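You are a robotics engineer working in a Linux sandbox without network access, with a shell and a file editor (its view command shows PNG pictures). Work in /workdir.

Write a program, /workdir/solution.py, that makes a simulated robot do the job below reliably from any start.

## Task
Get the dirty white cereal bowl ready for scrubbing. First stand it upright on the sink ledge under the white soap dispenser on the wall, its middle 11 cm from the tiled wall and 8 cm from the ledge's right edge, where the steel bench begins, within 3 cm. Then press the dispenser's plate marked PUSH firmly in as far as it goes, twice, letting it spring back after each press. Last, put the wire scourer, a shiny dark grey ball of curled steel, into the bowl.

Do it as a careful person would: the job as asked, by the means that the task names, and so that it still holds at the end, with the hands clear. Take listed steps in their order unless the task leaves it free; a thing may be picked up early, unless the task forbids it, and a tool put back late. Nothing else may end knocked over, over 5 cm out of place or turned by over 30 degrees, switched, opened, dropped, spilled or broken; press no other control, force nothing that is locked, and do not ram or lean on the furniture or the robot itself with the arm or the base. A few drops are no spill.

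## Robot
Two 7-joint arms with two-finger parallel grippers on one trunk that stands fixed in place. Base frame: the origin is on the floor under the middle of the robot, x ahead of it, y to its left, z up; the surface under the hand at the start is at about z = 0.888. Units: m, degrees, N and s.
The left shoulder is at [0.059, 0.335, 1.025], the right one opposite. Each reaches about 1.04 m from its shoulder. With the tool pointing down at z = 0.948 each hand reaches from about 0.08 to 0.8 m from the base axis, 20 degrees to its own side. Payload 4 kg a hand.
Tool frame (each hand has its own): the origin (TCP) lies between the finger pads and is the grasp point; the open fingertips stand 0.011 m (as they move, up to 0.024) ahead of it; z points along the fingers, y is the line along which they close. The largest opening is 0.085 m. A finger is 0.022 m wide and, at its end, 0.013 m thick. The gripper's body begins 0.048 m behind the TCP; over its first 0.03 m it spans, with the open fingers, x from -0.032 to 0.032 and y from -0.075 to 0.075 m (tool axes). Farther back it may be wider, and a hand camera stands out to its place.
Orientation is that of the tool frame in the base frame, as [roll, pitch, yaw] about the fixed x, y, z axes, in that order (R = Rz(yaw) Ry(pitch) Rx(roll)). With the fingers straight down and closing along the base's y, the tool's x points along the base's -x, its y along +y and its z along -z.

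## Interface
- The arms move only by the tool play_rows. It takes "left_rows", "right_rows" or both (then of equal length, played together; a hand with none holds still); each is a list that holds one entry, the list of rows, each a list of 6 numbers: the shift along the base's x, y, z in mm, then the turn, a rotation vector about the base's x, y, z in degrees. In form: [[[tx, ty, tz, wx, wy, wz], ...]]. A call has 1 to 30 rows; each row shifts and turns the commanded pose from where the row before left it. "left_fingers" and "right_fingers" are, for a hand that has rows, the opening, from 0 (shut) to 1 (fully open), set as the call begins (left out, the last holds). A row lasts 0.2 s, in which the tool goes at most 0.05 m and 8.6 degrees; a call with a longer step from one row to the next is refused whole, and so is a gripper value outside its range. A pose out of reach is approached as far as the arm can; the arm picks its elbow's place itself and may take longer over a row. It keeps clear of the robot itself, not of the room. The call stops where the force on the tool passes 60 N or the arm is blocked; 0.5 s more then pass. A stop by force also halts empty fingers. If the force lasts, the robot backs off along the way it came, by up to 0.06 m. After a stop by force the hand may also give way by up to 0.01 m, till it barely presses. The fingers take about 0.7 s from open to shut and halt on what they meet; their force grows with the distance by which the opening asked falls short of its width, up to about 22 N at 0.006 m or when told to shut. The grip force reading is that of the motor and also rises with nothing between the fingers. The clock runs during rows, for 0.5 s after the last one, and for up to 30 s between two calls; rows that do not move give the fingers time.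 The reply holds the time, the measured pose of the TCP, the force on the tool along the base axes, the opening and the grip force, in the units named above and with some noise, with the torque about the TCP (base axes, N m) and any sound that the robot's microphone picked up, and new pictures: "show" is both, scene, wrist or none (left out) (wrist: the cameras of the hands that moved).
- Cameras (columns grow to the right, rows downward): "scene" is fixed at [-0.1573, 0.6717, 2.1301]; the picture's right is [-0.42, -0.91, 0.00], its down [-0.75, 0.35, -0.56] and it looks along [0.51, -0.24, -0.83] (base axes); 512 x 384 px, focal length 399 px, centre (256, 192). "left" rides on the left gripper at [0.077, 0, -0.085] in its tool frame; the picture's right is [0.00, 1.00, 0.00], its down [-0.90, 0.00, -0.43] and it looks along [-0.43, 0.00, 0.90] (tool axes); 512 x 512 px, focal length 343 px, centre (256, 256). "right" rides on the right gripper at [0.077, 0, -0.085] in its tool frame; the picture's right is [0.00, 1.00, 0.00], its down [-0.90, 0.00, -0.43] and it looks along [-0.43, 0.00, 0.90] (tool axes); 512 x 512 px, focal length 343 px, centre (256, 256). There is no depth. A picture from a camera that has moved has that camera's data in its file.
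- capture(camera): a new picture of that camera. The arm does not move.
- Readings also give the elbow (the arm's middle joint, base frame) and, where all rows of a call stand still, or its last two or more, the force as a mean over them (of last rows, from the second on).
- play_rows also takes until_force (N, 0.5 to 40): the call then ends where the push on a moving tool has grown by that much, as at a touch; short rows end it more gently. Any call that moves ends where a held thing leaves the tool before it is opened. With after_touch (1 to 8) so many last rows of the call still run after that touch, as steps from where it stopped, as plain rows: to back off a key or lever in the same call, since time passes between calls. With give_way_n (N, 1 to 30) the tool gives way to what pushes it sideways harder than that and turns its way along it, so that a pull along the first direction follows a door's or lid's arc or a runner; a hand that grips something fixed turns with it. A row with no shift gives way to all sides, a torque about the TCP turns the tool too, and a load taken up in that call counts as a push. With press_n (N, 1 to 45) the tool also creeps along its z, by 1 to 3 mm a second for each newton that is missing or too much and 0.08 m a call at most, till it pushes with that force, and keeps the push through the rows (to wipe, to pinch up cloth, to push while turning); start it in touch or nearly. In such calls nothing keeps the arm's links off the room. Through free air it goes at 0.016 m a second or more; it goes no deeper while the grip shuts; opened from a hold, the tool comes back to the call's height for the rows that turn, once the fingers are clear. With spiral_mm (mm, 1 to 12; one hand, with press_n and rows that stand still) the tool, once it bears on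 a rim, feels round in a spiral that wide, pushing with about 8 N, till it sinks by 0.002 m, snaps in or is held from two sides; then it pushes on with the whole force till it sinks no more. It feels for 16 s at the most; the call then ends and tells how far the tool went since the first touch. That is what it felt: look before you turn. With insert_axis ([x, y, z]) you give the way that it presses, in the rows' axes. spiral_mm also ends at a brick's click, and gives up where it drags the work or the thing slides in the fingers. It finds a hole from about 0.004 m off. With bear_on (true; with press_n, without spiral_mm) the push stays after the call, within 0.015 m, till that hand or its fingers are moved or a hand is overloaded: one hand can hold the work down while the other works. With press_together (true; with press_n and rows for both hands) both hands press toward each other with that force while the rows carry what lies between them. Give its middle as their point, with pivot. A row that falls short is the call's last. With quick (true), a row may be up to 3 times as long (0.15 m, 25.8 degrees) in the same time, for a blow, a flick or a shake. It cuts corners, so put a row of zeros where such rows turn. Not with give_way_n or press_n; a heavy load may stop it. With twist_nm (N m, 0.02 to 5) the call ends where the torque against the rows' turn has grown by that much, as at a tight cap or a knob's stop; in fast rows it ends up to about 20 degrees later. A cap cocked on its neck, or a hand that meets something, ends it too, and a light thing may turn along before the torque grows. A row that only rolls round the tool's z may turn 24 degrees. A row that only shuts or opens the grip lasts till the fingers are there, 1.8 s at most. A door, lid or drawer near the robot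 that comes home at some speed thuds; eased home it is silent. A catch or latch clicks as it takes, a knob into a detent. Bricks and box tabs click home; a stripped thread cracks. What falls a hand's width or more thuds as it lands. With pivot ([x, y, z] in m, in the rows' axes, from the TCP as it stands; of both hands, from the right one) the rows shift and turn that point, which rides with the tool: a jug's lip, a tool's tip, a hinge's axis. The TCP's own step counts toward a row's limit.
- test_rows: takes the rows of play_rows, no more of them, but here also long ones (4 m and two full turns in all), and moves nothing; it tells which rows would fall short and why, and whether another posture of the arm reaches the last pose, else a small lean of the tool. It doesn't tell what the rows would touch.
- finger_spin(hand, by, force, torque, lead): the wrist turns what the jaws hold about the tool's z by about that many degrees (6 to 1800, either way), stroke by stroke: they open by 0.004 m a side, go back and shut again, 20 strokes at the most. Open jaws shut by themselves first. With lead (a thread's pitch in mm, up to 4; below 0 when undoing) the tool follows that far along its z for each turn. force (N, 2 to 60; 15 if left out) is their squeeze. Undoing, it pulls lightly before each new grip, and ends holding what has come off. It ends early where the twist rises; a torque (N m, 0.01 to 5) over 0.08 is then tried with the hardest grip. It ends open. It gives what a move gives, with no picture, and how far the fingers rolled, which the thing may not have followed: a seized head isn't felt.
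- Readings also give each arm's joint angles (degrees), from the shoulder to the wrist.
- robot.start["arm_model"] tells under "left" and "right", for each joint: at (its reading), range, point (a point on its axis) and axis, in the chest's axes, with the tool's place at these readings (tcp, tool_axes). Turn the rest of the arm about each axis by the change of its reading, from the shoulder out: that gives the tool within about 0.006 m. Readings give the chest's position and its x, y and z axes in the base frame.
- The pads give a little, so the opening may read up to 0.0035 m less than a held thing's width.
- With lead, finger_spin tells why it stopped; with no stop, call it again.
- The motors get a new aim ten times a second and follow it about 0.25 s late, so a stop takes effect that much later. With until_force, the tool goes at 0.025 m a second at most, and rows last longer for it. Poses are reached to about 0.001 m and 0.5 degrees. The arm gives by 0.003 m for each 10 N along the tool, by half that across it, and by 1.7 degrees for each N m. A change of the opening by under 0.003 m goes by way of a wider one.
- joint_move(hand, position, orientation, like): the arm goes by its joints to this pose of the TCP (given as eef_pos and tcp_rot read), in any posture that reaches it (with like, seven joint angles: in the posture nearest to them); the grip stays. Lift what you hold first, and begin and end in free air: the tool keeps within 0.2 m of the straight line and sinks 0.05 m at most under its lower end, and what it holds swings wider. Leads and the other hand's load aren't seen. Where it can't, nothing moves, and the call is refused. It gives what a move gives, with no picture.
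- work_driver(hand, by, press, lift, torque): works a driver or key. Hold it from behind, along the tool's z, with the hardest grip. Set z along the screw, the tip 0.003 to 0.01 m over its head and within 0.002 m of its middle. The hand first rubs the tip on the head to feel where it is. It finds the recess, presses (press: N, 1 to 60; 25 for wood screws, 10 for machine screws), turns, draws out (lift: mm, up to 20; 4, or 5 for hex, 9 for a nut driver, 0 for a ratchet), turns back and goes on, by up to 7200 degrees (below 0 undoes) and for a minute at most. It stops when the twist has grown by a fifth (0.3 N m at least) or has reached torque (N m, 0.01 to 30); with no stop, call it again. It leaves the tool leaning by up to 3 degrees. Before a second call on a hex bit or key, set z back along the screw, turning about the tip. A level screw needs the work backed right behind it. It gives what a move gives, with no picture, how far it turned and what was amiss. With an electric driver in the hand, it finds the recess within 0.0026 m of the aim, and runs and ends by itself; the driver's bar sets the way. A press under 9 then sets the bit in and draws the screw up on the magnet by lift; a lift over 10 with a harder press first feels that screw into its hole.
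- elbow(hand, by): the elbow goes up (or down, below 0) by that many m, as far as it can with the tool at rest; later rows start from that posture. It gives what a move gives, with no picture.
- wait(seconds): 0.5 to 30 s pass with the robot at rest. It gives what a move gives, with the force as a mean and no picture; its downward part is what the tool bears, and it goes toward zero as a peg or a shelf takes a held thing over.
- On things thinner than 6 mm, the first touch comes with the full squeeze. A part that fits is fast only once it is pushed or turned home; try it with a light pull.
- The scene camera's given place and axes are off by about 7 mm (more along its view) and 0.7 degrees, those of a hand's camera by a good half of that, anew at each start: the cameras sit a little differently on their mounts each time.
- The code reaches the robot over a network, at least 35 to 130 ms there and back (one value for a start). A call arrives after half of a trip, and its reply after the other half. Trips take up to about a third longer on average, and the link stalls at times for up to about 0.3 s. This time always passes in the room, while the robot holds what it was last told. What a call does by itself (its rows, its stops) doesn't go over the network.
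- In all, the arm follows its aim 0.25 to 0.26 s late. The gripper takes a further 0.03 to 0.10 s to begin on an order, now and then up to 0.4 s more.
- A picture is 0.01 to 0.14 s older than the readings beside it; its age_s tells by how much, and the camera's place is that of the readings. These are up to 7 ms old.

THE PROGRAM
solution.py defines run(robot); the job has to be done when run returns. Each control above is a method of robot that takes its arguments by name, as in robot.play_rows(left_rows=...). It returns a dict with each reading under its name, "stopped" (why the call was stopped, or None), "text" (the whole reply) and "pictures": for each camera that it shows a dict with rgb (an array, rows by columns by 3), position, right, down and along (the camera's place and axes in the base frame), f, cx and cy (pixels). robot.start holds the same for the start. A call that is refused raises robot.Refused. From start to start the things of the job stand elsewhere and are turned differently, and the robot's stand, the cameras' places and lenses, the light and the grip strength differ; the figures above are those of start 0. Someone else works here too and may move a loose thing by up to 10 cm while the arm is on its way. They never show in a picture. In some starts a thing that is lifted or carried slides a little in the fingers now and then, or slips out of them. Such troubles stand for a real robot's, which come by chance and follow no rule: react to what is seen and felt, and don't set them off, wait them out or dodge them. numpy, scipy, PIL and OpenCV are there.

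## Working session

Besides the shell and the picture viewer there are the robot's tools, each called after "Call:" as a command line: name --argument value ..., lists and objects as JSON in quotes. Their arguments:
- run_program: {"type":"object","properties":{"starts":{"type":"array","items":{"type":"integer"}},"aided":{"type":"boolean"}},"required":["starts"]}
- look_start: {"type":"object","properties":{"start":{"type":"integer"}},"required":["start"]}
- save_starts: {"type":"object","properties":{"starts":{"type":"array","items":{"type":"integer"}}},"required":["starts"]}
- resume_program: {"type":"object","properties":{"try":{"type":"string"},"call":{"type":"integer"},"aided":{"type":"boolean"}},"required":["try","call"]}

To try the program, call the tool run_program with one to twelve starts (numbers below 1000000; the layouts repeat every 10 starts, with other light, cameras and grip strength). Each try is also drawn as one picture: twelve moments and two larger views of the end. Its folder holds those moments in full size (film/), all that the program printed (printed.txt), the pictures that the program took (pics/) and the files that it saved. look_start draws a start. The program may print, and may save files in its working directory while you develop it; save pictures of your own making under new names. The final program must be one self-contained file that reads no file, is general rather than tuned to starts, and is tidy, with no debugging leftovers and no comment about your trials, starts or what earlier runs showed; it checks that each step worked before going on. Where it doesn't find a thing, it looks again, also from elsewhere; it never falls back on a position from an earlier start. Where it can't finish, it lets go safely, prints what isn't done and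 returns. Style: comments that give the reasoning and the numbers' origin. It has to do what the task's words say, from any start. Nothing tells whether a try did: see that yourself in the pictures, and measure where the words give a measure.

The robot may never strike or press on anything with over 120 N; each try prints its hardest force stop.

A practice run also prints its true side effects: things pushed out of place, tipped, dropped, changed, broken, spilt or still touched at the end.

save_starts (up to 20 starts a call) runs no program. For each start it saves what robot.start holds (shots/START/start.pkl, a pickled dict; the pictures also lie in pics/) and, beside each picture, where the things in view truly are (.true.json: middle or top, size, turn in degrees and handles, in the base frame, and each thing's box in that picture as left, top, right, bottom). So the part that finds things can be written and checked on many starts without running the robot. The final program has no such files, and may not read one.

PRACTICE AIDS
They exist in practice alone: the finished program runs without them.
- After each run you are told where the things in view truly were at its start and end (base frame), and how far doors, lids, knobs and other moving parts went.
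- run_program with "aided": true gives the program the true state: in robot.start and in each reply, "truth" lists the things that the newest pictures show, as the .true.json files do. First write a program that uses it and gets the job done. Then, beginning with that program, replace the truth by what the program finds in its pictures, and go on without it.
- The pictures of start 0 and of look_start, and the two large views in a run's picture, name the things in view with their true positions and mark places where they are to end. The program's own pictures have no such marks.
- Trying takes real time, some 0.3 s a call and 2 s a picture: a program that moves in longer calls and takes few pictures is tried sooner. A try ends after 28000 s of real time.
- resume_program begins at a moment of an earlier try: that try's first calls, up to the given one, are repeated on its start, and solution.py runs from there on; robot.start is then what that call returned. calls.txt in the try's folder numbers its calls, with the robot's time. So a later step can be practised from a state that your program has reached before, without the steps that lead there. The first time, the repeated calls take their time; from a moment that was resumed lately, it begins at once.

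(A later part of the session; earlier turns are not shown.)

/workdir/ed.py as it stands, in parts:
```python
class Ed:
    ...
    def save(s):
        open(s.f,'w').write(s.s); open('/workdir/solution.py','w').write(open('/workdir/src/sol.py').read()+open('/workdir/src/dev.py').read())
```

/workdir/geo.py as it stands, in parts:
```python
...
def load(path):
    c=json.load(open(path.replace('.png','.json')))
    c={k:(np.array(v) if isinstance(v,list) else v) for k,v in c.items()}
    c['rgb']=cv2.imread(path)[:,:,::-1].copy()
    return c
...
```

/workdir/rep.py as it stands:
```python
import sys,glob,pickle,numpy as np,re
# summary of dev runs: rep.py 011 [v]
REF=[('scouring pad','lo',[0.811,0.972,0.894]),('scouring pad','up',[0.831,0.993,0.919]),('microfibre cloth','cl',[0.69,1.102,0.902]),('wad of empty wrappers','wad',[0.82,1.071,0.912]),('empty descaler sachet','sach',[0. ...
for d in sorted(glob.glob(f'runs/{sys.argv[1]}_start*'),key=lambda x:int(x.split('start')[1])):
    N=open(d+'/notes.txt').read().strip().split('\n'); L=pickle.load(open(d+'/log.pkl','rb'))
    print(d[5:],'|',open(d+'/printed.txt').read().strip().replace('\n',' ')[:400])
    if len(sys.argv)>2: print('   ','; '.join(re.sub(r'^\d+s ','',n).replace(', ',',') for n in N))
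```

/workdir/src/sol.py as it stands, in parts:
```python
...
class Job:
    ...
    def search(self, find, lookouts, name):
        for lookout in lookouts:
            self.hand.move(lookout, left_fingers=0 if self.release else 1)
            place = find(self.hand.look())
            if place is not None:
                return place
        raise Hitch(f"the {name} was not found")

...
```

View /workdir/runs/021_start57/film.png

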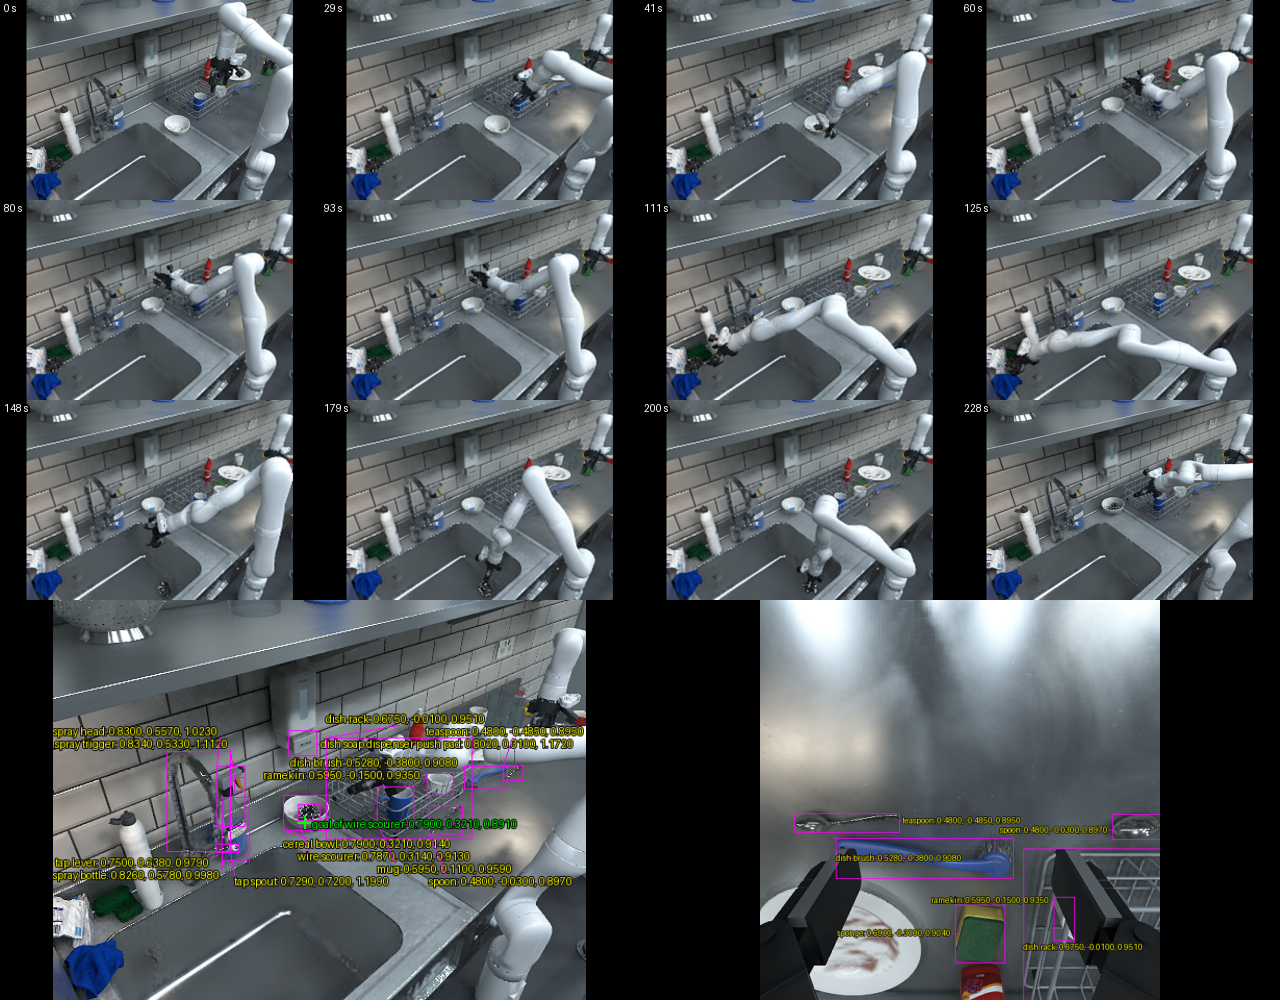

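Call:
run_program --starts '[60,62,63,65,68]' --aided true

```text
start 60: the program ran to its end; ended at 162 s after 73 calls; force stops 0; side effects: none; picture: runs/027_start60/film.png
truly, at the start (base frame, m): cereal bowl middle [0.38, 0.395, 0.914], turned -90.0 degrees; sink ledge top [0.54, 0.395, 0.88], turned -90.0 degrees; dish soap dispenser push pad middle [0.802, 0.36, 1.172], slid to -0.0 (shut 0.0, open 0.012); wire scourer middle [0.77, 1.032, 0.905]; dish brush middle [0.528, -0.33, 0.908], turned 86.0 degrees; teaspoon middle [0.48, -0.435, 0.895], turned -88.0 degrees; ramekin middle [0.595, -0.1, 0.935], turned -90.0 degrees; sponge middle [0.69, -0.25, 0.904]; spoon middle [0.48, 0.02, 0.897], turned -86.0 degrees; dinner plate middle [0.71, -0.48, 0.9], turned -90.0 degrees; top drawer middle [0.354, -0.542, 0.732], slid to 0.0 (shut 0.0, open 0.42)
truly, at the end (base frame, m): cereal bowl middle [0.793, 0.366, 0.914], turned -60.0 degrees; sink ledge top [0.54, 0.395, 0.88], turned -90.0 degrees; dish soap dispenser push pad middle [0.802, 0.36, 1.172], slid to -0.0 (shut 0.0, open 0.012); wire scourer middle [0.792, 0.359, 0.91]; dish brush middle [0.528, -0.33, 0.908], turned 86.0 degrees; teaspoon middle [0.48, -0.435, 0.895], turned -88.0 degrees; mug middle [0.595, 0.16, 0.959], turned 60.0 degrees; spray trigger middle [0.834, 0.583, 1.112], turned to -0.0 degrees (shut 0.0, open 20.0); spray head middle [0.83, 0.607, 1.023], turned -80.0 degrees; ramekin middle [0.595, -0.1, 0.935], turned -90.0 degrees; sponge middle [0.69, -0.25, 0.904]; tap lever middle [0.75, 0.688, 0.979], turned to 0.0 degrees (shut 0.0, open 38.0); spoon middle [0.48, 0.02, 0.897], turned -86.0 degrees; spray bottle middle [0.826, 0.628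, 0.998], turned -80.0 degrees; tap spout middle [0.729, 0.77, 1.199], turned to 0.0 degrees (shut -55.0, open 55.0); dish rack middle [0.675, 0.04, 0.951], turned -90.0 degrees
truly, parts that move: dish soap dispenser push pad slides from 0 (shut) to 12 (open) mm: -0 at the start, -0 to 12 on the way, -0 at the end; top drawer slides from 0 (shut) to 420 (open) mm: 0 at the start, 0 to 0 on the way, 0 at the end; spray trigger turns from 0 (shut) to 20 (open) degrees: -0 at the start, -0 to -0 on the way, -0 at the end; tap spout turns from -55 (shut) to 55 (open) degrees: 0 at the start, 0 to 0 on the way, 0 at the end; tap lever turns from 0 (shut) to 38 (open) degrees: 0 at the start, 0 to 0 on the way, 0 at the end; tap heat knob turns from 0 (shut) to 60 (open) degrees: -0 at the start, -0 to -0 on the way, -0 at the end; cream cleaner flip lid turns from 0 (shut) to 165 (open) degrees: 150 at the start, 150 to 150 on the way, 150 at the end
Done.
cpu 21 sim 162.3

start 62: the program ran to its end; ended at 157 s after 73 calls; force stops 0; side effects: none; picture: runs/027_start62/film.png
truly, at the start (base frame, m): cereal bowl middle [0.355, 0.273, 0.914], turned 179.0 degrees; sink ledge top [0.59, 0.295, 0.88], turned -90.0 degrees; dish soap dispenser push pad middle [0.852, 0.26, 1.172], slid to -0.0 (shut 0.0, open 0.012); wire scourer middle [0.82, 0.932, 0.905]; dish brush middle [0.578, -0.43, 0.908], turned 86.0 degrees; teaspoon middle [0.53, -0.535, 0.895], turned -88.0 degrees; spoon middle [0.53, -0.08, 0.897], turned -86.0 degrees; ramekin middle [0.645, -0.2, 0.935], turned -90.0 degrees; sponge middle [0.74, -0.35, 0.904]
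truly, at the end (base frame, m): cereal bowl middle [0.835, 0.271, 0.914], turned -121.0 degrees; sink ledge top [0.59, 0.295, 0.88], turned -90.0 degrees; dish soap dispenser push pad middle [0.852, 0.26, 1.172], slid to -0.0 (shut 0.0, open 0.012); wire scourer middle [0.831, 0.262, 0.911]; dish brush middle [0.578, -0.43, 0.908], turned 86.0 degrees; mug middle [0.645, 0.06, 0.959], turned 60.0 degrees; spray trigger middle [0.884, 0.483, 1.112], turned to -0.0 degrees (shut 0.0, open 20.0); teaspoon middle [0.53, -0.535, 0.895], turned -88.0 degrees; spoon middle [0.53, -0.08, 0.897], turned -86.0 degrees; ramekin middle [0.645, -0.2, 0.935], turned -90.0 degrees; spray head middle [0.88, 0.507, 1.023], turned -80.0 degrees; tap lever middle [0.8, 0.588, 0.979], turned to 0.0 degrees (shut 0.0, open 38.0); spray bottle middle [0.876, 0.528, 0.998], turned -80.0 degrees; tap spout middle [0.779, 0.67, 1.199], turned to 0.0 degrees (shut -55.0, open 55.0); sponge middle [0.74, -0.35, 0.904]; dish rack middle [0.725, -0.06, 0.951], turned -90.0 degrees
truly, parts that move: dish soap dispenser push pad slides from 0 (shut) to 12 (open) mm: -0 at the start, -0 to 12 on the way, -0 at the end; spray trigger turns from 0 (shut) to 20 (open) degrees: -0 at the start, -0 to -0 on the way, -0 at the end; tap spout turns from -55 (shut) to 55 (open) degrees: 0 at the start, 0 to 0 on the way, 0 at the end; tap lever turns from 0 (shut) to 38 (open) degrees: 0 at the start, 0 to 0 on the way, 0 at the end; tap heat knob turns from 0 (shut) to 60 (open) degrees: -0 at the start, -0 to -0 on the way, -0 at the end; cream cleaner flip lid turns from 0 (shut) to 165 (open) degrees: 150 at the start, 150 to 150 on the way, 150 at the end
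Done.
cpu 21 sim 157.4

start 63: the program ran to its end; ended at 159 s after 73 calls; force stops 0; side effects: none; picture: runs/027_start63/film.png
truly, at the start (base frame, m): cereal bowl middle [0.356, 0.345, 0.914], turned -90.0 degrees; sink ledge top [0.54, 0.345, 0.88], turned -90.0 degrees; dish soap dispenser push pad middle [0.802, 0.31, 1.172], slid to -0.0 (shut 0.0, open 0.012); wire scourer middle [0.77, 0.982, 0.905]; dish brush middle [0.528, -0.38, 0.908], turned 86.0 degrees; teaspoon middle [0.48, -0.485, 0.895], turned -88.0 degrees; ramekin middle [0.595, -0.15, 0.935], turned -90.0 degrees; spoon middle [0.48, -0.03, 0.897], turned -86.0 degrees; sponge middle [0.69, -0.3, 0.904]
truly, at the end (base frame, m): cereal bowl middle [0.793, 0.319, 0.914], turned -40.0 degrees; sink ledge top [0.54, 0.345, 0.88], turned -90.0 degrees; dish soap dispenser push pad middle [0.802, 0.31, 1.172], slid to -0.0 (shut 0.0, open 0.012); wire scourer middle [0.792, 0.307, 0.912]; dish brush middle [0.528, -0.38, 0.908], turned 86.0 degrees; teaspoon middle [0.48, -0.485, 0.895], turned -88.0 degrees; mug middle [0.595, 0.11, 0.959], turned 60.0 degrees; ramekin middle [0.595, -0.15, 0.935], turned -90.0 degrees; spray trigger middle [0.834, 0.533, 1.112], turned to -0.0 degrees (shut 0.0, open 20.0); spray head middle [0.83, 0.557, 1.023], turned -80.0 degrees; spoon middle [0.48, -0.03, 0.897], turned -86.0 degrees; sponge middle [0.69, -0.3, 0.904]; tap lever middle [0.75, 0.638, 0.979], turned to 0.0 degrees (shut 0.0, open 38.0); spray bottle middle [0.826, 0.578, 0.998], turned -80.0 degrees; tap spout middle [0.729, 0.72, 1.199], turned to 0.0 degrees (shut -55.0, open 55.0); dish rack middle [0.675, -0.01, 0.951], turned -90.0 degrees
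truly, parts that move: dish soap dispenser push pad slides from 0 (shut) to 12 (open) mm: -0 at the start, -0 to 12 on the way, -0 at the end; spray trigger turns from 0 (shut) to 20 (open) degrees: -0 at the start, -0 to -0 on the way, -0 at the end; tap spout turns from -55 (shut) to 55 (open) degrees: 0 at the start, 0 to 0 on the way, 0 at the end; tap lever turns from 0 (shut) to 38 (open) degrees: 0 at the start, 0 to 0 on the way, 0 at the end; tap heat knob turns from 0 (shut) to 60 (open) degrees: -0 at the start, -0 to -0 on the way, -0 at the end; cream cleaner flip lid turns from 0 (shut) to 165 (open) degrees: 150 at the start, 150 to 150 on the way, 150 at the end
Done.
cpu 21 sim 159.0

start 65: the program ran to its end; ended at 166 s after 79 calls; force stops 0; side effects: none; picture: runs/027_start65/film.png
truly, at the start (base frame, m): cereal bowl middle [0.4, 0.345, 0.914], turned -90.0 degrees; sink ledge top [0.59, 0.345, 0.88], turned -90.0 degrees; dish soap dispenser push pad middle [0.852, 0.31, 1.172], slid to -0.0 (shut 0.0, open 0.012); wire scourer middle [0.82, 0.982, 0.905]; dish brush middle [0.578, -0.38, 0.908], turned 86.0 degrees; teaspoon middle [0.53, -0.485, 0.895], turned -88.0 degrees; ramekin middle [0.645, -0.15, 0.935], turned -90.0 degrees; spoon middle [0.53, -0.03, 0.897], turned -86.0 degrees; sponge middle [0.74, -0.3, 0.904]
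truly, at the end (base frame, m): cereal bowl middle [0.841, 0.323, 0.914], turned -40.0 degrees; sink ledge top [0.59, 0.345, 0.88], turned -90.0 degrees; dish soap dispenser push pad middle [0.852, 0.31, 1.172], slid to -0.0 (shut 0.0, open 0.012); wire scourer middle [0.84, 0.314, 0.91]; dish brush middle [0.578, -0.38, 0.908], turned 86.0 degrees; mug middle [0.645, 0.11, 0.959], turned 60.0 degrees; teaspoon middle [0.53, -0.485, 0.895], turned -88.0 degrees; spray trigger middle [0.884, 0.533, 1.112], turned to -0.0 degrees (shut 0.0, open 20.0); spray head middle [0.88, 0.557, 1.023], turned -80.0 degrees; ramekin middle [0.645, -0.15, 0.935], turned -90.0 degrees; spoon middle [0.53, -0.03, 0.897], turned -86.0 degrees; tap lever middle [0.8, 0.638, 0.979], turned to 0.0 degrees (shut 0.0, open 38.0); spray bottle middle [0.876, 0.578, 0.998], turned -80.0 degrees; tap spout middle [0.779, 0.72, 1.199], turned to 0.0 degrees (shut -55.0, open 55.0); dish rack middle [0.725, -0.01, 0.951], turned -90.0 degrees; sponge middle [0.74, -0.3, 0.904]
truly, parts that move: dish soap dispenser push pad slides from 0 (shut) to 12 (open) mm: -0 at the start, -0 to 12 on the way, -0 at the end; spray trigger turns from 0 (shut) to 20 (open) degrees: -0 at the start, -0 to -0 on the way, -0 at the end; tap spout turns from -55 (shut) to 55 (open) degrees: 0 at the start, 0 to 0 on the way, 0 at the end; tap lever turns from 0 (shut) to 38 (open) degrees: 0 at the start, 0 to 0 on the way, 0 at the end; tap heat knob turns from 0 (shut) to 60 (open) degrees: -0 at the start, -0 to -0 on the way, -0 at the end; cream cleaner flip lid turns from 0 (shut) to 165 (open) degrees: 150 at the start, 150 to 150 on the way, 150 at the end
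Hitch: the bowl is no longer where it was.
Done.
cpu 22 sim 166.1

start 68: the program ran to its end; ended at 172 s after 80 calls; force stops 0; side effects: none; picture: runs/027_start68/film.png
truly, at the start (base frame, m): cereal bowl middle [0.718, 0.325, 0.914], turned 0.0 degrees; sink ledge top [0.54, 0.345, 0.88], turned -90.0 degrees; dish soap dispenser push pad middle [0.802, 0.31, 1.172], slid to -0.0 (shut 0.0, open 0.012); wire scourer middle [0.77, 0.982, 0.905]; dish brush middle [0.528, -0.38, 0.908], turned 86.0 degrees; teaspoon middle [0.48, -0.485, 0.895], turned -88.0 degrees; ramekin middle [0.595, -0.15, 0.935], turned -90.0 degrees; spoon middle [0.48, -0.03, 0.897], turned -86.0 degrees; sponge middle [0.69, -0.3, 0.904]
truly, at the end (base frame, m): cereal bowl middle [0.788, 0.325, 0.914], turned 0.0 degrees; sink ledge top [0.54, 0.345, 0.88], turned -90.0 degrees; dish soap dispenser push pad middle [0.802, 0.31, 1.172], slid to -0.0 (shut 0.0, open 0.012); wire scourer middle [0.788, 0.314, 0.911]; dish brush middle [0.528, -0.38, 0.908], turned 86.0 degrees; teaspoon middle [0.48, -0.485, 0.895], turned -88.0 degrees; mug middle [0.595, 0.11, 0.959], turned 60.0 degrees; ramekin middle [0.595, -0.15, 0.935], turned -90.0 degrees; spray trigger middle [0.834, 0.533, 1.112], turned to -0.0 degrees (shut 0.0, open 20.0); spray head middle [0.83, 0.557, 1.023], turned -80.0 degrees; spoon middle [0.48, -0.03, 0.897], turned -86.0 degrees; sponge middle [0.69, -0.3, 0.904]; tap lever middle [0.75, 0.638, 0.979], turned to 0.0 degrees (shut 0.0, open 38.0); spray bottle middle [0.826, 0.578, 0.998], turned -80.0 degrees; tap spout middle [0.729, 0.72, 1.199], turned to 0.0 degrees (shut -55.0, open 55.0); dish rack middle [0.675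, -0.01, 0.951], turned -90.0 degrees
truly, parts that move: dish soap dispenser push pad slides from 0 (shut) to 12 (open) mm: -0 at the start, -0 to 12 on the way, -0 at the end; spray trigger turns from 0 (shut) to 20 (open) degrees: -0 at the start, -0 to -0 on the way, -0 at the end; tap spout turns from -55 (shut) to 55 (open) degrees: 0 at the start, 0 to 0 on the way, 0 at the end; tap lever turns from 0 (shut) to 38 (open) degrees: 0 at the start, 0 to 0 on the way, 0 at the end; tap heat knob turns from 0 (shut) to 60 (open) degrees: -0 at the start, -0 to -0 on the way, -0 at the end; cream cleaner flip lid turns from 0 (shut) to 165 (open) degrees: 150 at the start, 150 to 150 on the way, 150 at the end
Hitch: the bowl is no longer where it was.
Done.
cpu 23 sim 172.4
```

```bash
cd /workdir && python rep.py 027 v; cat > pile.py <<'E'
import sys,glob
from PIL import Image, ImageDraw
# pile.py NNN : first and last film frame, cropped on the pile
D=sorted([d for n in sys.argv[1:] for d in glob.glob(f'runs/{n}_start*')],key=lambda x:int(x.split('start')[1]))
tiles=[]
for d in D:
    F=sorted(glob.glob(d+'/film/*.png')); a,b=Image.open(F[0]).convert('RGB'),Image.open(F[-1]).convert('RGB'); W,H=a.size
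    box=(0,int(H*.66),int(W*.25),H)
    t=Image.new('RGB',(240,480))
    t.paste(a.crop(box).resize((240,240),Image.LANCZOS),(0,0)); t.paste(b.crop(box).resize((240,240),Image.LANCZOS),(0,240))
    ImageDraw.Draw(t).text((4,4),d.split('start')[1],fill=(255,255,0)); tiles.append(t)
print(a.size)
n=min(len(tiles),6); M=Image.new('RGB',(240*n,480*((len(tiles)+n-1)//n)))
for i,t in enumerate(tiles): M.paste(t,(240*(i%n),480*(i//n)))
M.save('tmp/pile.png')
E
python pile.py 027
```

```text
027_start60 | Done. cpu 21 sim 162.3
    bowl 1.00 e[-2,6,-1]; mount 0.76 [0.0008,-0.0033,0.0002]; wall 0.82 [0.901,-0.5]; plate 0.95 e[1,-3,4]; seam 0.09 e[1,-7,0]; bowl 0.96 e[4,-3,-6]; bowl 0.75 e[5,-2,-2]; bowl 0.57 e[3,-2,-2]; bowl 0.98 e[0,-4,3]; press 28.62 [0.0102,6.8015,0.0065]; press 29.11 [0.0097,5.8998,0.0056]; bowl 0.99 e[0,-3,-1]; filled 0.02 -; scourer 0.92 e[6,-1,0]; scourer 0.91 e[-3,2,0]; scourer 0.86 e[-4,-1,0]; bowl 0.86 e[-4,-2,2]; bowl 0.97 e[0,-4,1]; filled 0.37 -; bowl 0.99 e[0,-3,0]
027_start62 | Done. cpu 21 sim 157.4
    bowl 0.98 e[-1,-1,2]; mount 0.76 [-0.0002,0.0001,0.0016]; wall 0.73 [0.947,-0.25]; plate 0.95 e[1,1,1]; seam 0.06 e[-4,-3,0]; bowl 0.87 e[2,0,-9]; bowl 0.67 e[1,-4,-7]; bowl 0.55 e[1,-5,-6]; bowl 0.98 e[-3,1,3]; press 31.21 [0.01,6.0021,0.0059]; press 29.11 [0.0098,6.2034,0.0054]; bowl 0.97 e[-2,1,-3]; filled 0.03 -; scourer 0.93 e[-3,-1,0]; scourer 0.91 e[-5,1,0]; scourer 0.89 e[-4,-1,0]; bowl 0.92 e[-2,-1,-1]; bowl 0.98 e[-3,1,4]; filled 0.35 -; bowl 0.98 e[-3,1,4]
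027_start63 | Done. cpu 21 sim 159.0
    bowl 0.98 e[-1,2,1]; mount 0.76 [-0.0002,-0.003,0.0031]; wall 0.74 [0.899,0.25]; plate 0.96 e[1,1,3]; seam 0.08 e[-1,-1,0]; bowl 0.95 e[2,0,-6]; bowl 0.74 e[3,-3,-7]; bowl 0.47 e[2,-5,-6]; bowl 0.99 e[0,0,-2]; press 29.38 [0.0109,5.4047,0.0066]; press 33.19 [0.0104,6.0034,0.006]; bowl 0.98 e[-1,1,4]; filled 0.04 -; scourer 0.94 e[0,1,0]; scourer 0.90 e[-4,2,0]; scourer 0.87 e[-4,1,0]; bowl 0.89 e[-1,1,3]; bowl 0.97 e[-1,1,5]; filled 0.37 -; bowl 0.98 e[-1,1,5]
027_start65 | Hitch: the bowl is no longer where it was. Done. cpu 22 sim 166.1
    bowl 0.99 e[6,-4,-4]; mount 0.77 [0.0077,0.0011,-0.0055]; wall 0.80 [0.952,0.5]; plate 0.97 e[2,1,1]; seam 0.08 e[3,-2,0]; bowl 0.98 e[0,0,-7]; bowl 0.76 e[2,-2,-5]; bowl 0.70 e[1,-3,-6]; bowl 0.96 e[2,1,-10]; bowl 0.71 e[2,-3,-7]; bowl 0.58 e[1,-4,-6]; bowl 1.00 e[-1,0,-1]; press 25.89 [0.0101,5.9006,0.0049]; press 31.79 [0.0103,6.6893,0.0064]; bowl 0.99 e[-1,0,-1]; filled 0.03 -; scourer 0.93 e[-3,-1,0]; scourer 0.93 e[-6,1,0]; scourer 0.87 e[-5,-1,0]; bowl 0.88 e[-3,0,3]; bowl 0.99 e[-1,0,-1]; filled 0.38 -; bowl 1.00 e[-1,0,-1]
027_start68 | Hitch: the bowl is no longer where it was. Done. cpu 23 sim 172.4
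    bowl 0.91 e[2,5,0]; mount 0.81 [0.002,0.0007,0.0009]; wall 0.72 [0.893,0.25]; plate 0.92 e[-1,-2,0]; seam 0.05 e[-7,1,0]; bowl 1.00 e[-2,-2,-2]; bowl 0.83 e[-1,0,0]; bowl 0.72 e[3,-2,-1]; bowl 0.99 e[-2,-2,-2]; bowl 0.87 e[-1,1,2]; bowl 0.68 e[2,-1,1]; bowl 0.99 e[-2,-2,-4]; press 28.00 [0.01,6.2995,0.0057]; press 30.10 [0.0096,6.9925,0.0057]; bowl 0.98 e[-2,-3,-3]; filled 0.03 -; scourer 0.92 e[-4,-6,0]; scourer 0.89 e[-3,2,0]; scourer 0.90 e[-4,-1,0]; bowl 0.93 e[0,0,-3]; bowl 0.97 e[-3,-1,-3]; filled 0.39 -; bowl 0.98 e[-2,-2,-3]
(640, 400)
```

View /workdir/tmp/pile.png

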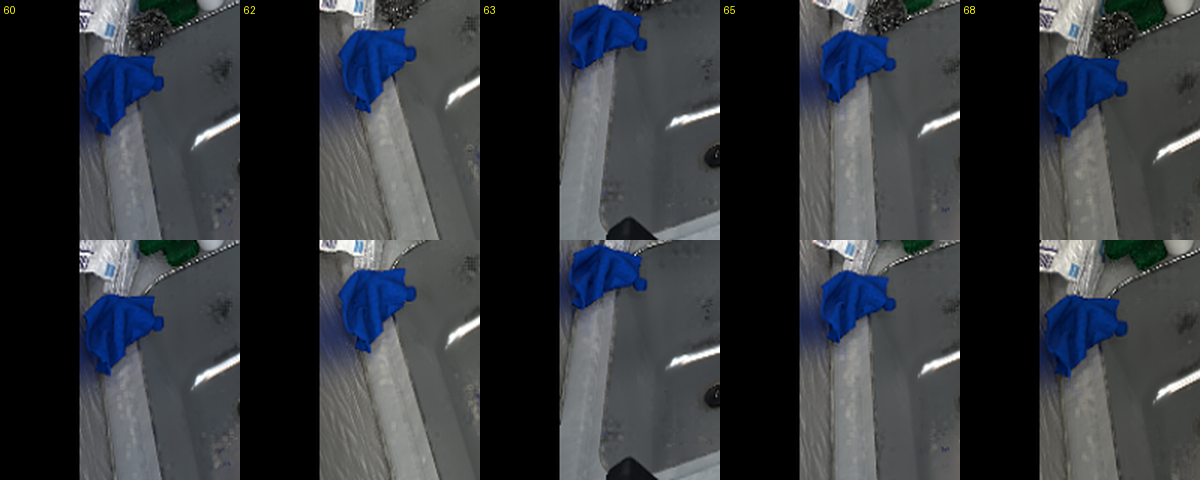

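```bash
cd /workdir && sed -i 's/box=(0,int(H\*.66),int(W\*.25),H)/box=(53,190,193,330)/' pile.py && python pile.py 027
```

```text
(640, 400)
```

View /workdir/tmp/pile.png

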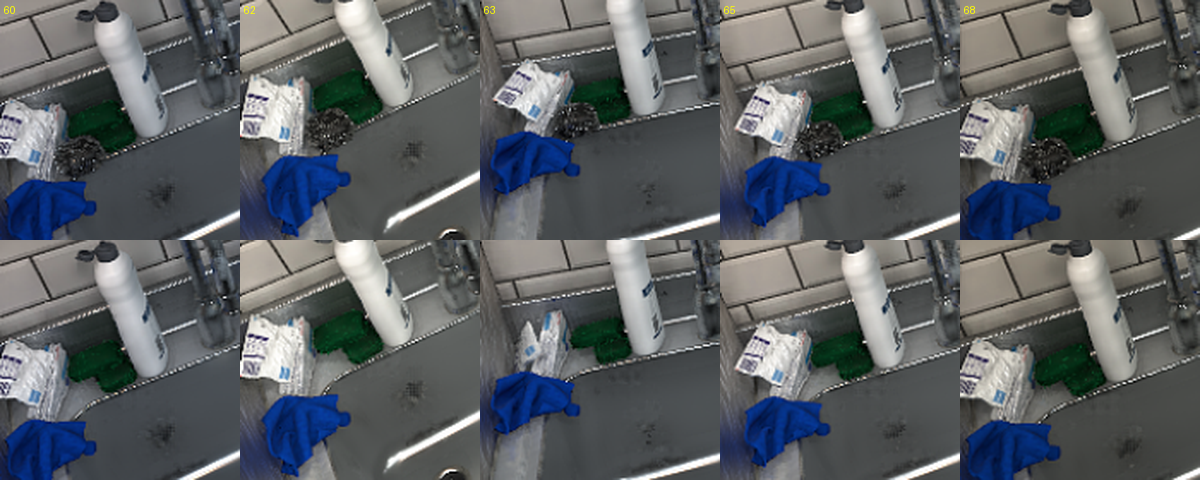

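```bash
cd /workdir && cat -n runs/027_start63/moves.txt | sed -n 46,64p | cut -c1-170; python - <<'E'
import pickle,numpy as np,cv2
L=pickle.load(open('runs/027_start63/log.pkl','rb'))
for i,l in enumerate(L):
    n=[t['name'] for t in l['reading'].get('truth',[])]
    if 'wad of empty wrappers' in n: last=i; print(i,l['reading']['time_s'],[t['centre'] for t in l['reading']['truth'] if 'sachet' in t['name']])
for t in L[last]['reading']['truth']:
    if any(k in t['name'] for k in ('wire','wad','sachet')): print({k:v for k,v in t.items() if k not in('box','boxes')})
cv2.imwrite('tmp/a.png',cv2.resize(cv2.imdecode(L[last]['pic']['rgb'],1)[...,::-1],None,fx=1.8,fy=1.8,interpolation=cv2.INTER_CUBIC))
E
cat clear.py | head -60
```

```text
    46	104.1 n1 {'show': 'wrist'} p[0.4966, 0.7263, 1.0588] F[-0.8, 0.4, 0.8] op0.0853 q[82, -60, 78, 125, 123, 69, -89] 
    47	108.9 n11 {'left_f': 0.94} p[0.6899, 0.9117, 0.9896] F[0.5, 0.8, -1.0] op0.0807 q[108, -82, 77, 66, 120, 61, -115] 
    48	109.8 n1 {'show': 'wrist'} p[0.6897, 0.9116, 0.9901] F[0.0, 0.0, 0.0] op0.0807 q[108, -82, 77, 66, 120, 61, -115] 
    49	112.4 n2 {'left_f': 0.94} p[0.7231, 0.9519, 0.9468] F[1.5, 0.0, 0.3] op0.0807 q[113, -86, 78, 52, 120, 53, -108] 
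    50	113.3 n1 {'show': 'wrist'} p[0.723, 0.952, 0.9465] F[-0.1, -0.2, -0.2] op0.0807 q[113, -86, 78, 52, 120, 53, -108] 
    51	115.7 n1 {} p[0.7314, 0.9537, 0.943] F[-1.3, -0.5, 0.8] op0.0807 q[115, -86, 79, 49, 120, 52, -106] 
    52	118.8 n13 {'until_': 6} p[0.7669, 0.9781, 0.9145] F[0.4, -0.3, 0.8] op0.0807 q[123, -88, 77, 30, 115, 46, -94] 
    53	121.2 n8 {'left_f': 0.8} p[0.7583, 0.9714, 0.9092] F[0.0, -0.3, 0.0] op0.0684 q[120, -89, 78, 37, 118, 47, -100] 
    54	123.6 n8 {'left_f': 0.66} p[0.7576, 0.9705, 0.9101] F[-0.2, 0.8, 0.8] op0.0564 q[120, -89, 78, 38, 118, 47, -100] 
    55	126.2 n8 {'left_f': 0.54} p[0.7549, 0.9681, 0.914] F[-0.3, -0.4, 0.0] op0.0452 q[120, -88, 79, 39, 118, 48, -101] 
    56	129.0 n8 {'left_f': 0.42} p[0.7521, 0.9648, 0.9213] F[-0.4, -0.9, -0.3] op0.0364 q[119, -88, 79, 41, 118, 49, -102] 
    57	130.8 n6 {} p[0.7321, 0.9501, 0.9405] F[-0.4, -0.1, -0.3] op0.0361 q[115, -86, 79, 50, 120, 52, -108] 
    58	132.0 n1 {'left_f': 0.25} p[0.7324, 0.9498, 0.9405] F[-0.2, -0.4, -0.1] op0.0232 q[115, -86, 79, 50, 120, 52, -108] 
    59	133.8 n1 {'left_f': 0.12} p[0.7324, 0.9498, 0.9404] F[0.1, 0.1, -0.4] op0.0155 q[115, -86, 79, 50, 120, 52, -108] 
    60	135.0 n3 {'left_f': 0.0} p[0.7324, 0.9498, 0.9404] F[0.6, 0.3, -0.3] op0.0129 q[115, -86, 79, 50, 120, 52, -108] 
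    61	136.5 n4 {} p[0.6493, 0.8796, 1.02] F[-0.1, 0.2, 0.4] op0.0124 q[102, -80, 75, 77, 119, 66, -121] 
    62	138.8 n7 {} p[0.5015, 0.7049, 1.0205] F[-0.5, 0.2, -0.5] op0.0124 q[90, -74, 68, 123, 117, 85, -152] 
    63	142.4 n15 {'left_f': 0} p[0.6052, 0.3507, 1.0287] F[0.2, 0.7, 0.4] op0.0124 q[118, -55, 76, 123, 103, 64, -78] 
    64	143.2 n1 {'show': 'wrist'} p[0.6053, 0.3508, 1.0288] F[0.2, -0.1, 0.0] op0.0118 q[118, -56, 76, 123, 103, 64, -79] 
9 109.8 [[0.814, 1.051, 0.962]]
10 113.3 [[0.814, 1.051, 0.962]]
{'name': 'wire scourer', 'centre': [0.77, 0.982, 0.905], 'corners': [[0.798, 0.959, 0.899], [0.795, 1.013, 0.892], [0.746, 1.014, 0.909], [0.756, 0.945, 0.901]], 'top_z': 0.931}
{'name': 'wad of empty wrappers', 'centre': [0.82, 1.021, 0.912], 'corners': [[0.875, 1.006, 0.911], [0.761, 1.061, 0.91], [0.752, 1.044, 0.909], [0.868, 0.988, 0.909]], 'top_z': 0.958}
{'name': 'empty descaler sachet', 'centre': [0.814, 1.051, 0.962], 'corners': [[0.878, 1.049, 0.983], [0.782, 1.1, 0.982], [0.768, 1.049, 0.93], [0.841, 1.003, 0.962]], 'top_z': 0.991}
import sys; sys.path.insert(0,'/workdir')
from tl import *; import sol, itertools
from scipy.spatial import cKDTree
P,C,blue,green=pickle.load(open('tmp/cloud2.pkl','rb')); P=P-[0,0,3]
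cl=np.vstack([P[blue&(P[:,2]<55)&(P[:,1]>0)&(P[:,0]<-20)],[[-37,8,-27],[-50,12,-50],[-45,10,-40]]])
pd=P[green]; wd=P[(C.min(1)>110)&(P[:,1]>0)&(P[:,0]>-25)&(P[:,2]>-20)]
Tc,Tp,Tw=cKDTree(cl),cKDTree(pd),cKDTree(wd)
def box(x,y,z,n=3):
    g=np.array(list(itertools.product(*[np.linspace(a,b,max(2,int(abs(b-a)/n)+1)) for a,b in(x,y,z)]))); 
    on=np.zeros(len(g),bool)
    for k,(a,b) in enumerate((x,y,z)): on|=np.isclose(g[:,k],a)|np.isclose(g[:,k],b)
    return g[on]
def tip(o): return np.interp(o,[0,20,40,60,70,80,85],[24,24,22.5,19,16.5,13,11])
def hand(o):
    t=tip(o)-11; f=np.vstack([box((-11,11),(o/2,o/2+9),(-26.5+t,11+t)),box((-7,7),(o/2,o/2+13),(-26.5+t,5+t)),box((-14,14),(o/2,o/2+22),(-42+t,-24+t),4),box((-19,19),(o/2-12,o/2+10),(-58+t,-40+t),5),box((-12,12),(30,o/2+32),(-78,-48),5)])
    return np.vstack([f,f*[1,-1,1]]),np.vstack([box((-32,32),(-42,42),(-140,-48),8),box((45,98),(-24,24),(-112,-68),6)])
def rim(p):
    d=np.where((p[:,1]>-21)&(p[:,0]>-70),65-np.hypot(p[:,0]+70,p[:,1]+21),np.minimum(-5-p[:,0],44-p[:,1])); h=p[:,2]+25
    return np.where((d>0)&(h>0),np.hypot(d,h),np.maximum(d,h))
def bottle(p):
    q=Rot.from_euler('z',18,degrees=True).apply(p-[41,-128,0]); r=np.hypot(q[:,0]/41.5,q[:,1]/28.5); return (r-1)*np.hypot(q[:,0],q[:,1])/r
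def clear(h,dp,ro,off,o,shift=(0,0,0)):
    R=sol.aim(h,dp,ro); f,b=hand(o); f=R.apply(f+off)+shift; b=R.apply(b+off)+shift; p=np.vstack([f,b])
    reach=[sol.wrist_reach(np.array(S)+R.apply(off)/1000,R) for S in((.77,1.032,.905),(.82,.982,.905))]
    return dict(cloth=Tc.query(p)[0].min(),pads=Tp.query(p)[0].min(),wad=Tw.query(p)[0].min(),rim=rim(p).min(),bottle=bottle(p).min(),reach=(.735-max(reach))*1000)
def show(*a,**k): print(a,' '.join('%s %.0f'%kv for kv in clear(*a,**k).items()))
if __name__=='__main__':
    show(36,27,-10,[7,0,-8],80); show(36,27,-10,[7,0,-8],76.5)
    for h in(30,38,46):
        for ro in(-70,-80,-90,-100,90):
            show(h,28,ro,[0,0,-8],78)
```

View /workdir/tmp/a.png

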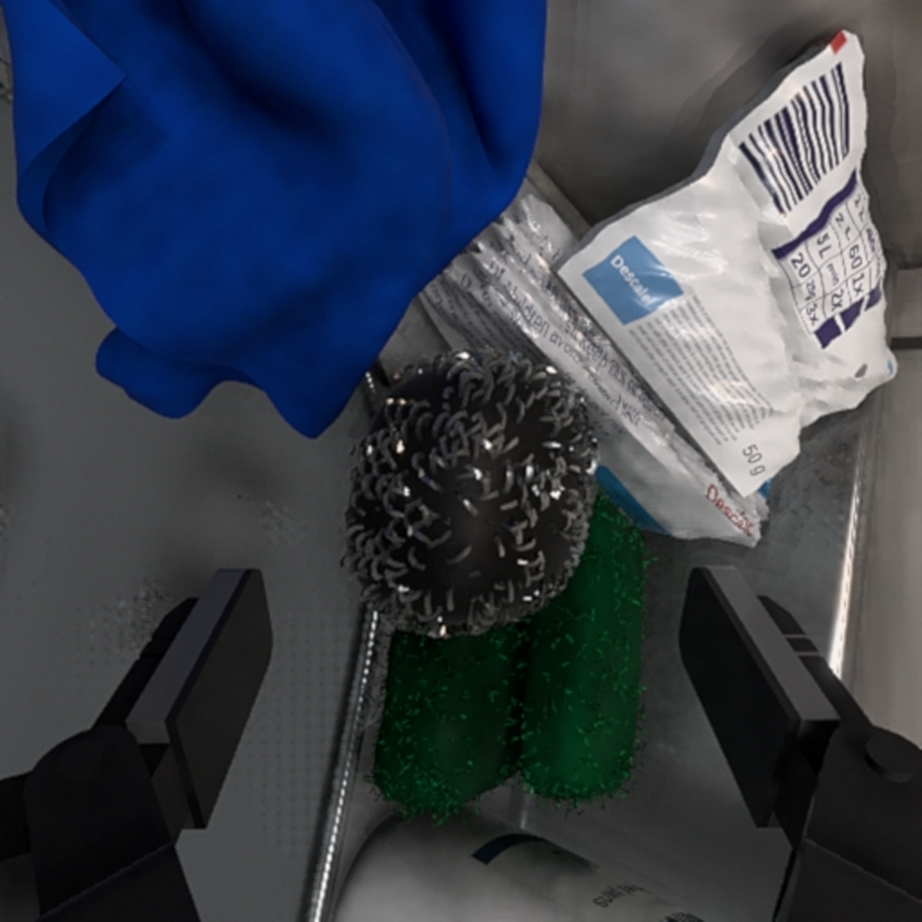

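```bash
cd /workdir && cat > solution.py <<'E'
import numpy as np
from scipy.spatial.transform import Rotation as Rot
def run(robot):
    r=robot.start; R=Rot.from_euler('xyz',r['left_tcp_rot'],degrees=True); back=R.apply([0,0,-1])*[1,1,0]; ref={}
    def show(r,tag):
        s=''
        for t in r.get('truth',[]):
            if any(k in t['name'] for k in('scour','wad','sachet')):
                k=t['name'][:4]+('U' if t['centre'][2]>.91 and 'pad' in t['name'] else ''); c=np.array(t['centre']); d=np.round((c-ref.setdefault(k,c))*1000).astype(int)
                if tag=='s' and k=='empt': s+=str(c)
                if d.any(): s+=' '+k+str(d.tolist()).replace(' ','')
        print(tag,s,end=' |')
    show(r,'s')
    for o,a,u in ((68,12,-5),(56,3,1),(46,4,4),(36,5,6)):
        r=robot.play_rows(left_rows=[[list(map(float,(a*back+[0,0,u])/8))+[0,0,0]]*8],left_fingers=o/85,show='wrist'); show(r,o)
E
```

```text
(no output)
```

Call:
resume_program --try "027_start63" --call 52 --aided true

```text
start 63: the program ran to its end; ended at 128 s after 4 calls; force stops 0; side effects: wire scourer is still touched; picture: runs/028_start63/film.png
truly, at the start (base frame, m): cereal bowl middle [0.356, 0.345, 0.914], turned -90.0 degrees; sink ledge top [0.54, 0.345, 0.88], turned -90.0 degrees; dish soap dispenser push pad middle [0.802, 0.31, 1.172], slid to -0.0 (shut 0.0, open 0.012); wire scourer middle [0.77, 0.982, 0.905]; dish brush middle [0.528, -0.38, 0.908], turned 86.0 degrees; teaspoon middle [0.48, -0.485, 0.895], turned -88.0 degrees; ramekin middle [0.595, -0.15, 0.935], turned -90.0 degrees; spoon middle [0.48, -0.03, 0.897], turned -86.0 degrees; sponge middle [0.69, -0.3, 0.904]
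truly, at the end (base frame, m): cereal bowl middle [0.793, 0.319, 0.914], turned -41.0 degrees; sink ledge top [0.54, 0.345, 0.88], turned -90.0 degrees; dish soap dispenser push pad middle [0.802, 0.31, 1.172], slid to -0.0 (shut 0.0, open 0.012); wire scourer middle [0.763, 0.98, 0.912]; scouring pad middle [0.811, 0.922, 0.894]; scouring pad middle [0.831, 0.943, 0.919]; wad of empty wrappers middle [0.821, 1.022, 0.912]; microfibre cloth middle [0.69, 1.052, 0.902]; empty descaler sachet middle [0.814, 1.052, 0.962]; cream cleaner bottle middle [0.811, 0.854, 1.028], turned -18.0 degrees; cream cleaner flip lid middle [0.799, 0.886, 1.166], turned to 150.0 degrees (shut 0.0, open 165.0); dish brush middle [0.528, -0.38, 0.908], turned 86.0 degrees; tap heat knob middle [0.808, 0.664, 0.946], turned to -0.0 degrees (shut 0.0, open 60.0); teaspoon middle [0.48, -0.485, 0.895], turned -88.0 degrees; tap lever middle [0.75, 0.638, 0.979], turned to 0.0 degrees (shut 0.0, open 38.0); ramekin middle [0.595, -0.15, 0.935], turned -90.0 degrees
truly, parts that move: dish soap dispenser push pad slides from 0 (shut) to 12 (open) mm: -0 at the start, -0 to 12 on the way, -0 at the end; spray trigger turns from 0 (shut) to 20 (open) degrees: -0 at the start, -0 to -0 on the way, -0 at the end; tap spout turns from -55 (shut) to 55 (open) degrees: 0 at the start, 0 to 0 on the way, 0 at the end; tap lever turns from 0 (shut) to 38 (open) degrees: 0 at the start, 0 to 0 on the way, 0 at the end; tap heat knob turns from 0 (shut) to 60 (open) degrees: -0 at the start, -0 to -0 on the way, -0 at the end; cream cleaner flip lid turns from 0 (shut) to 165 (open) degrees: 150 at the start, 150 to 150 on the way, 150 at the end
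s [0.814 1.051 0.962] |68  wire[-1,1,0] wad [1,1,0] empt[0,1,0] |56  wire[-5,1,-1] wad [1,1,0] empt[0,1,0] |46  wire[-6,0,1] wad [1,1,0] empt[0,1,0] |36  wire[-7,-2,7] wad [1,1,0] empt[0,1,0] |
```

```bash
cd /workdir && cat > aimerr.py <<'E'
import sys,glob,re,pickle,numpy as np
sys.path.insert(0,'src'); import sol
from scipy.spatial.transform import Rotation as Rot
for d in sorted([d for n in sys.argv[1:] for d in glob.glob(f'runs/{n}_start*')],key=lambda x:int(x.split('start')[1])):
    M=open(d+'/moves.txt').read().split('\n'); L=pickle.load(open(d+'/log.pkl','rb'))
    P=[np.array(eval(re.search(r' p(\[.*?\])',m).group(1))) for m in M if m]
    k=[i for i,m in enumerate(M) if "'left_f': 0.8}" in m][0]
    t=float(M[k-1].split()[0]); l=[l for l in L if l['reading']['time_s']<t][-1]
    s=np.array([x for x in l['reading']['truth'] if x['name']=='wire scourer'][0]['centre']); R=Rot.from_euler('xyz',l['reading']['left_tcp_rot'],degrees=True)
    e=np.array(eval([n for n in open(d+'/notes.txt').read().split('\n') if ' scourer ' in n and float(n.split('s')[0])<t][-1].split(' e')[-1]))/1000
    f=lambda v:np.round(R.inv().apply(v)*1000,1)
    bias=np.array(l['pic']['position'])-np.array(l['reading']['left_eef_pos'])-R.apply(sol.MOUNT)
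    print(d[5:],'est',f(e),'pre',f(P[k-2]-s),'in',f(P[k-1]-s),'st1',f(P[k]-s),'bias',f(bias))
E
python aimerr.py 027
```

```text
027_start60 est [ 1.3 -2.2 -3.2] pre [  1.6   1.8 -60.2] in [  2.5  -0.2 -10.6] st1 [  0.7  -8.2 -18.6] bias [ 1.4 -0.4  0.2]
027_start62 est [ 1.2 -2.6 -3. ] pre [  1.9   1.9 -61.2] in [  3.4   4.3 -10.5] st1 [  0.5  -4.8 -15.2] bias [-0.8 -0.1 -0.3]
027_start63 est [ 2.9 -2.2 -2. ] pre [  3.7   2.1 -61. ] in [ 0.2  4.9 -9.5] st1 [ -2.   -5.5 -15.3] bias [-0.  -0.8 -0.6]
027_start65 est [ 1.9 -2.9 -3.8] pre [  2.2  -0.4 -61.3] in [  0.3  -0.4 -12. ] st1 [ -2.1  -8.3 -18.2] bias [ 0.9 -0.4  0. ]
027_start68 est [ 1.2 -2.6 -3. ] pre [  1.5   3.  -60.8] in [  0.3   0.9 -10.2] st1 [ -2.   -8.1 -14.3] bias [-1.  -0.5 -0.3]
```

```bash
cd /workdir && cat > aimerr2.py <<'E'
import sys,glob,re,pickle,numpy as np
sys.path.insert(0,'src'); import sol
from scipy.spatial.transform import Rotation as Rot
for d in [d for n in sys.argv[1:] for d in sorted(glob.glob(f'runs/{n}_start*'),key=lambda x:int(x.split('start')[1]))]:
    M=open(d+'/moves.txt').read().split('\n'); L=pickle.load(open(d+'/log.pkl','rb'))
    P=[np.array(eval(re.search(r' p(\[.*?\])',m).group(1))) for m in M if m]
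    k=[i for i,m in enumerate(M) if "until_" in m][0]+1
    l=L[-1]
    s=np.array([x for x in l['reading']['truth'] if x['name']=='wire scourer'][0]['centre']); R=Rot.from_euler('xyz',l['reading']['left_tcp_rot'],degrees=True)
    f=lambda v:np.round(R.inv().apply(v)*1000,1)
    pr=open(d+'/printed.txt').read().split('\n')
    print(d[5:],pr[0][:40],'in',f(P[k-1]-s),'st1',f(P[k]-s),pr[1].split('|')[2],'FELL' if re.search(r's4\d',pr[1]) else '')
E
python aimerr2.py 023 024 025
```

```text
023_start0 {'n': 'S0', 'u': -3} in [ 0.5 -2.  -9.2] st1 [  0.9  -1.8 -10. ] 60:-1,0  
023_start1 {'n': 'S0', 'u': -6} in [  4.   -4.5 -11.6] st1 [  4.2  -4.2 -11.9] 60:-2,-1  FELL
023_start2 {'n': 'S2', 'u': -3} in [  0.1  -5.7 -11.3] st1 [  0.5  -8.4 -10.4] 66:-2,-1  
023_start3 {'n': 'S1', 'u': -1} in [ 3.1 -1.3 -9.7] st1 [ 1.6 -6.1 -9.5] 70:-2,0  
023_start4 {'n': 'S1', 'u': -5} in [ -2.1  -6.4 -10.6] st1 [ -1.5 -11.7 -10.2] 70:-4,-1  
023_start5 {'n': 'S1', 'u': -3} in [  3.1  -3.9 -11.5] st1 [  2.2  -7.7 -11.2] 70:-1,0  
023_start6 {'n': 'S2', 'u': -1} in [  0.3  -0.7 -10.3] st1 [ 0.4 -4.6 -9.3] 66:-2,0  
023_start7 {'n': 'S2', 'u': -5} in [  1.3  -5.1 -10.2] st1 [ 0.4 -8.5 -7.7] 66:-2,-1  
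024_start0 {'u': 1, 'left': 2, 'd': 13} in [  1.6   2.  -12.3] st1 [  1.8  -5.  -18.7] 66:-2,0  
024_start1 {'u': -6, 'left': 2, 'd': 11} in [  3.3  -4.9 -11.9] st1 [  2.6 -10.8 -18. ] 66:-8,-1  
024_start2 {'u': -3, 'left': 5, 'd': 11} in [  4.7  -4.8 -12.8] st1 [  2.1 -10.9 -18.2] 66:-7,-1  
024_start3 {'u': 1, 'left': 0, 'd': 9} in [ 1.4  1.8 -9. ] st1 [ -1.1  -4.2 -13.9] 66:-4,0  
024_start4 {'u': -3, 'left': 2, 'd': 11} in [ -0.2  -4.5 -10.6] st1 [ -0.5 -10.  -15.6] 66:-7,0 w1 s47  FELL
024_start5 {'u': -6, 'left': 5, 'd': 13} in [  8.2  -8.  -12.6] st1 [  5.5 -11.4 -19.2] 66:-6,-1  
024_start6 {'u': -5, 'left': 0, 'd': 9} in [ 0.5 -6.4 -8.8] st1 [ -1.3 -12.  -15.6] 66:-9,-1 w1 s46  FELL
024_start7 {'u': -1, 'left': 5, 'd': 13} in [  5.4   0.  -13.3] st1 [  2.6  -6.2 -18.5] 66:-3,0  
025_start0 {'u': 0, 'left': 2, 'd': 11} in [  1.6   0.5 -11. ] st1 [  1.1  -8.1 -17.3] 68:-3,0  
025_start1 {'u': -2, 'left': 1, 'd': 10} in [  2.4  -0.1 -12.1] st1 [ -0.   -9.8 -16.8] 68:-6,0  
025_start2 {'u': 2, 'left': 3, 'd': 10} in [  2.    0.  -11.6] st1 [ -0.5  -8.1 -18.1] 68:-5,0  
025_start3 {'u': -3, 'left': 4, 'd': 11} in [  4.8  -3.6 -10.2] st1 [  1.9 -13.2 -15.8] 68:-10,-1  
025_start4 {'u': 0, 'left': 2, 'd': 11} in [ -0.8  -2.  -10.1] st1 [ -3.   -9.7 -14.9] 68:-9,0  
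025_start5 {'u': 1, 'left': 0, 'd': 12} in [  3.3  -0.9 -13.4] st1 [ -0.8  -9.5 -19.7] 68:-3,0  
025_start6 {'u': -2, 'left': 0, 'd': 9} in [-1.3 -2.1 -9. ] st1 [ -2.2 -11.  -15.2] 68:-10,0  
025_start7 {'u': 3, 'left': 2, 'd': 12} in [  3.5   3.7 -11.1] st1 [  0.5  -5.1 -16.1] 68:0,0  
025_start8 {'u': -1, 'left': 5, 'd': 10} in [ 5.6 -1.5 -9. ] st1 [  2.5 -10.1 -14.1] 68:-9,0 w1 s47  FELL
025_start9 {'u': 1, 'left': 4, 'd': 11} in [  2.6  -0.2 -10.9] st1 [  0.9  -9.3 -15.2] 68:-5,0  
```

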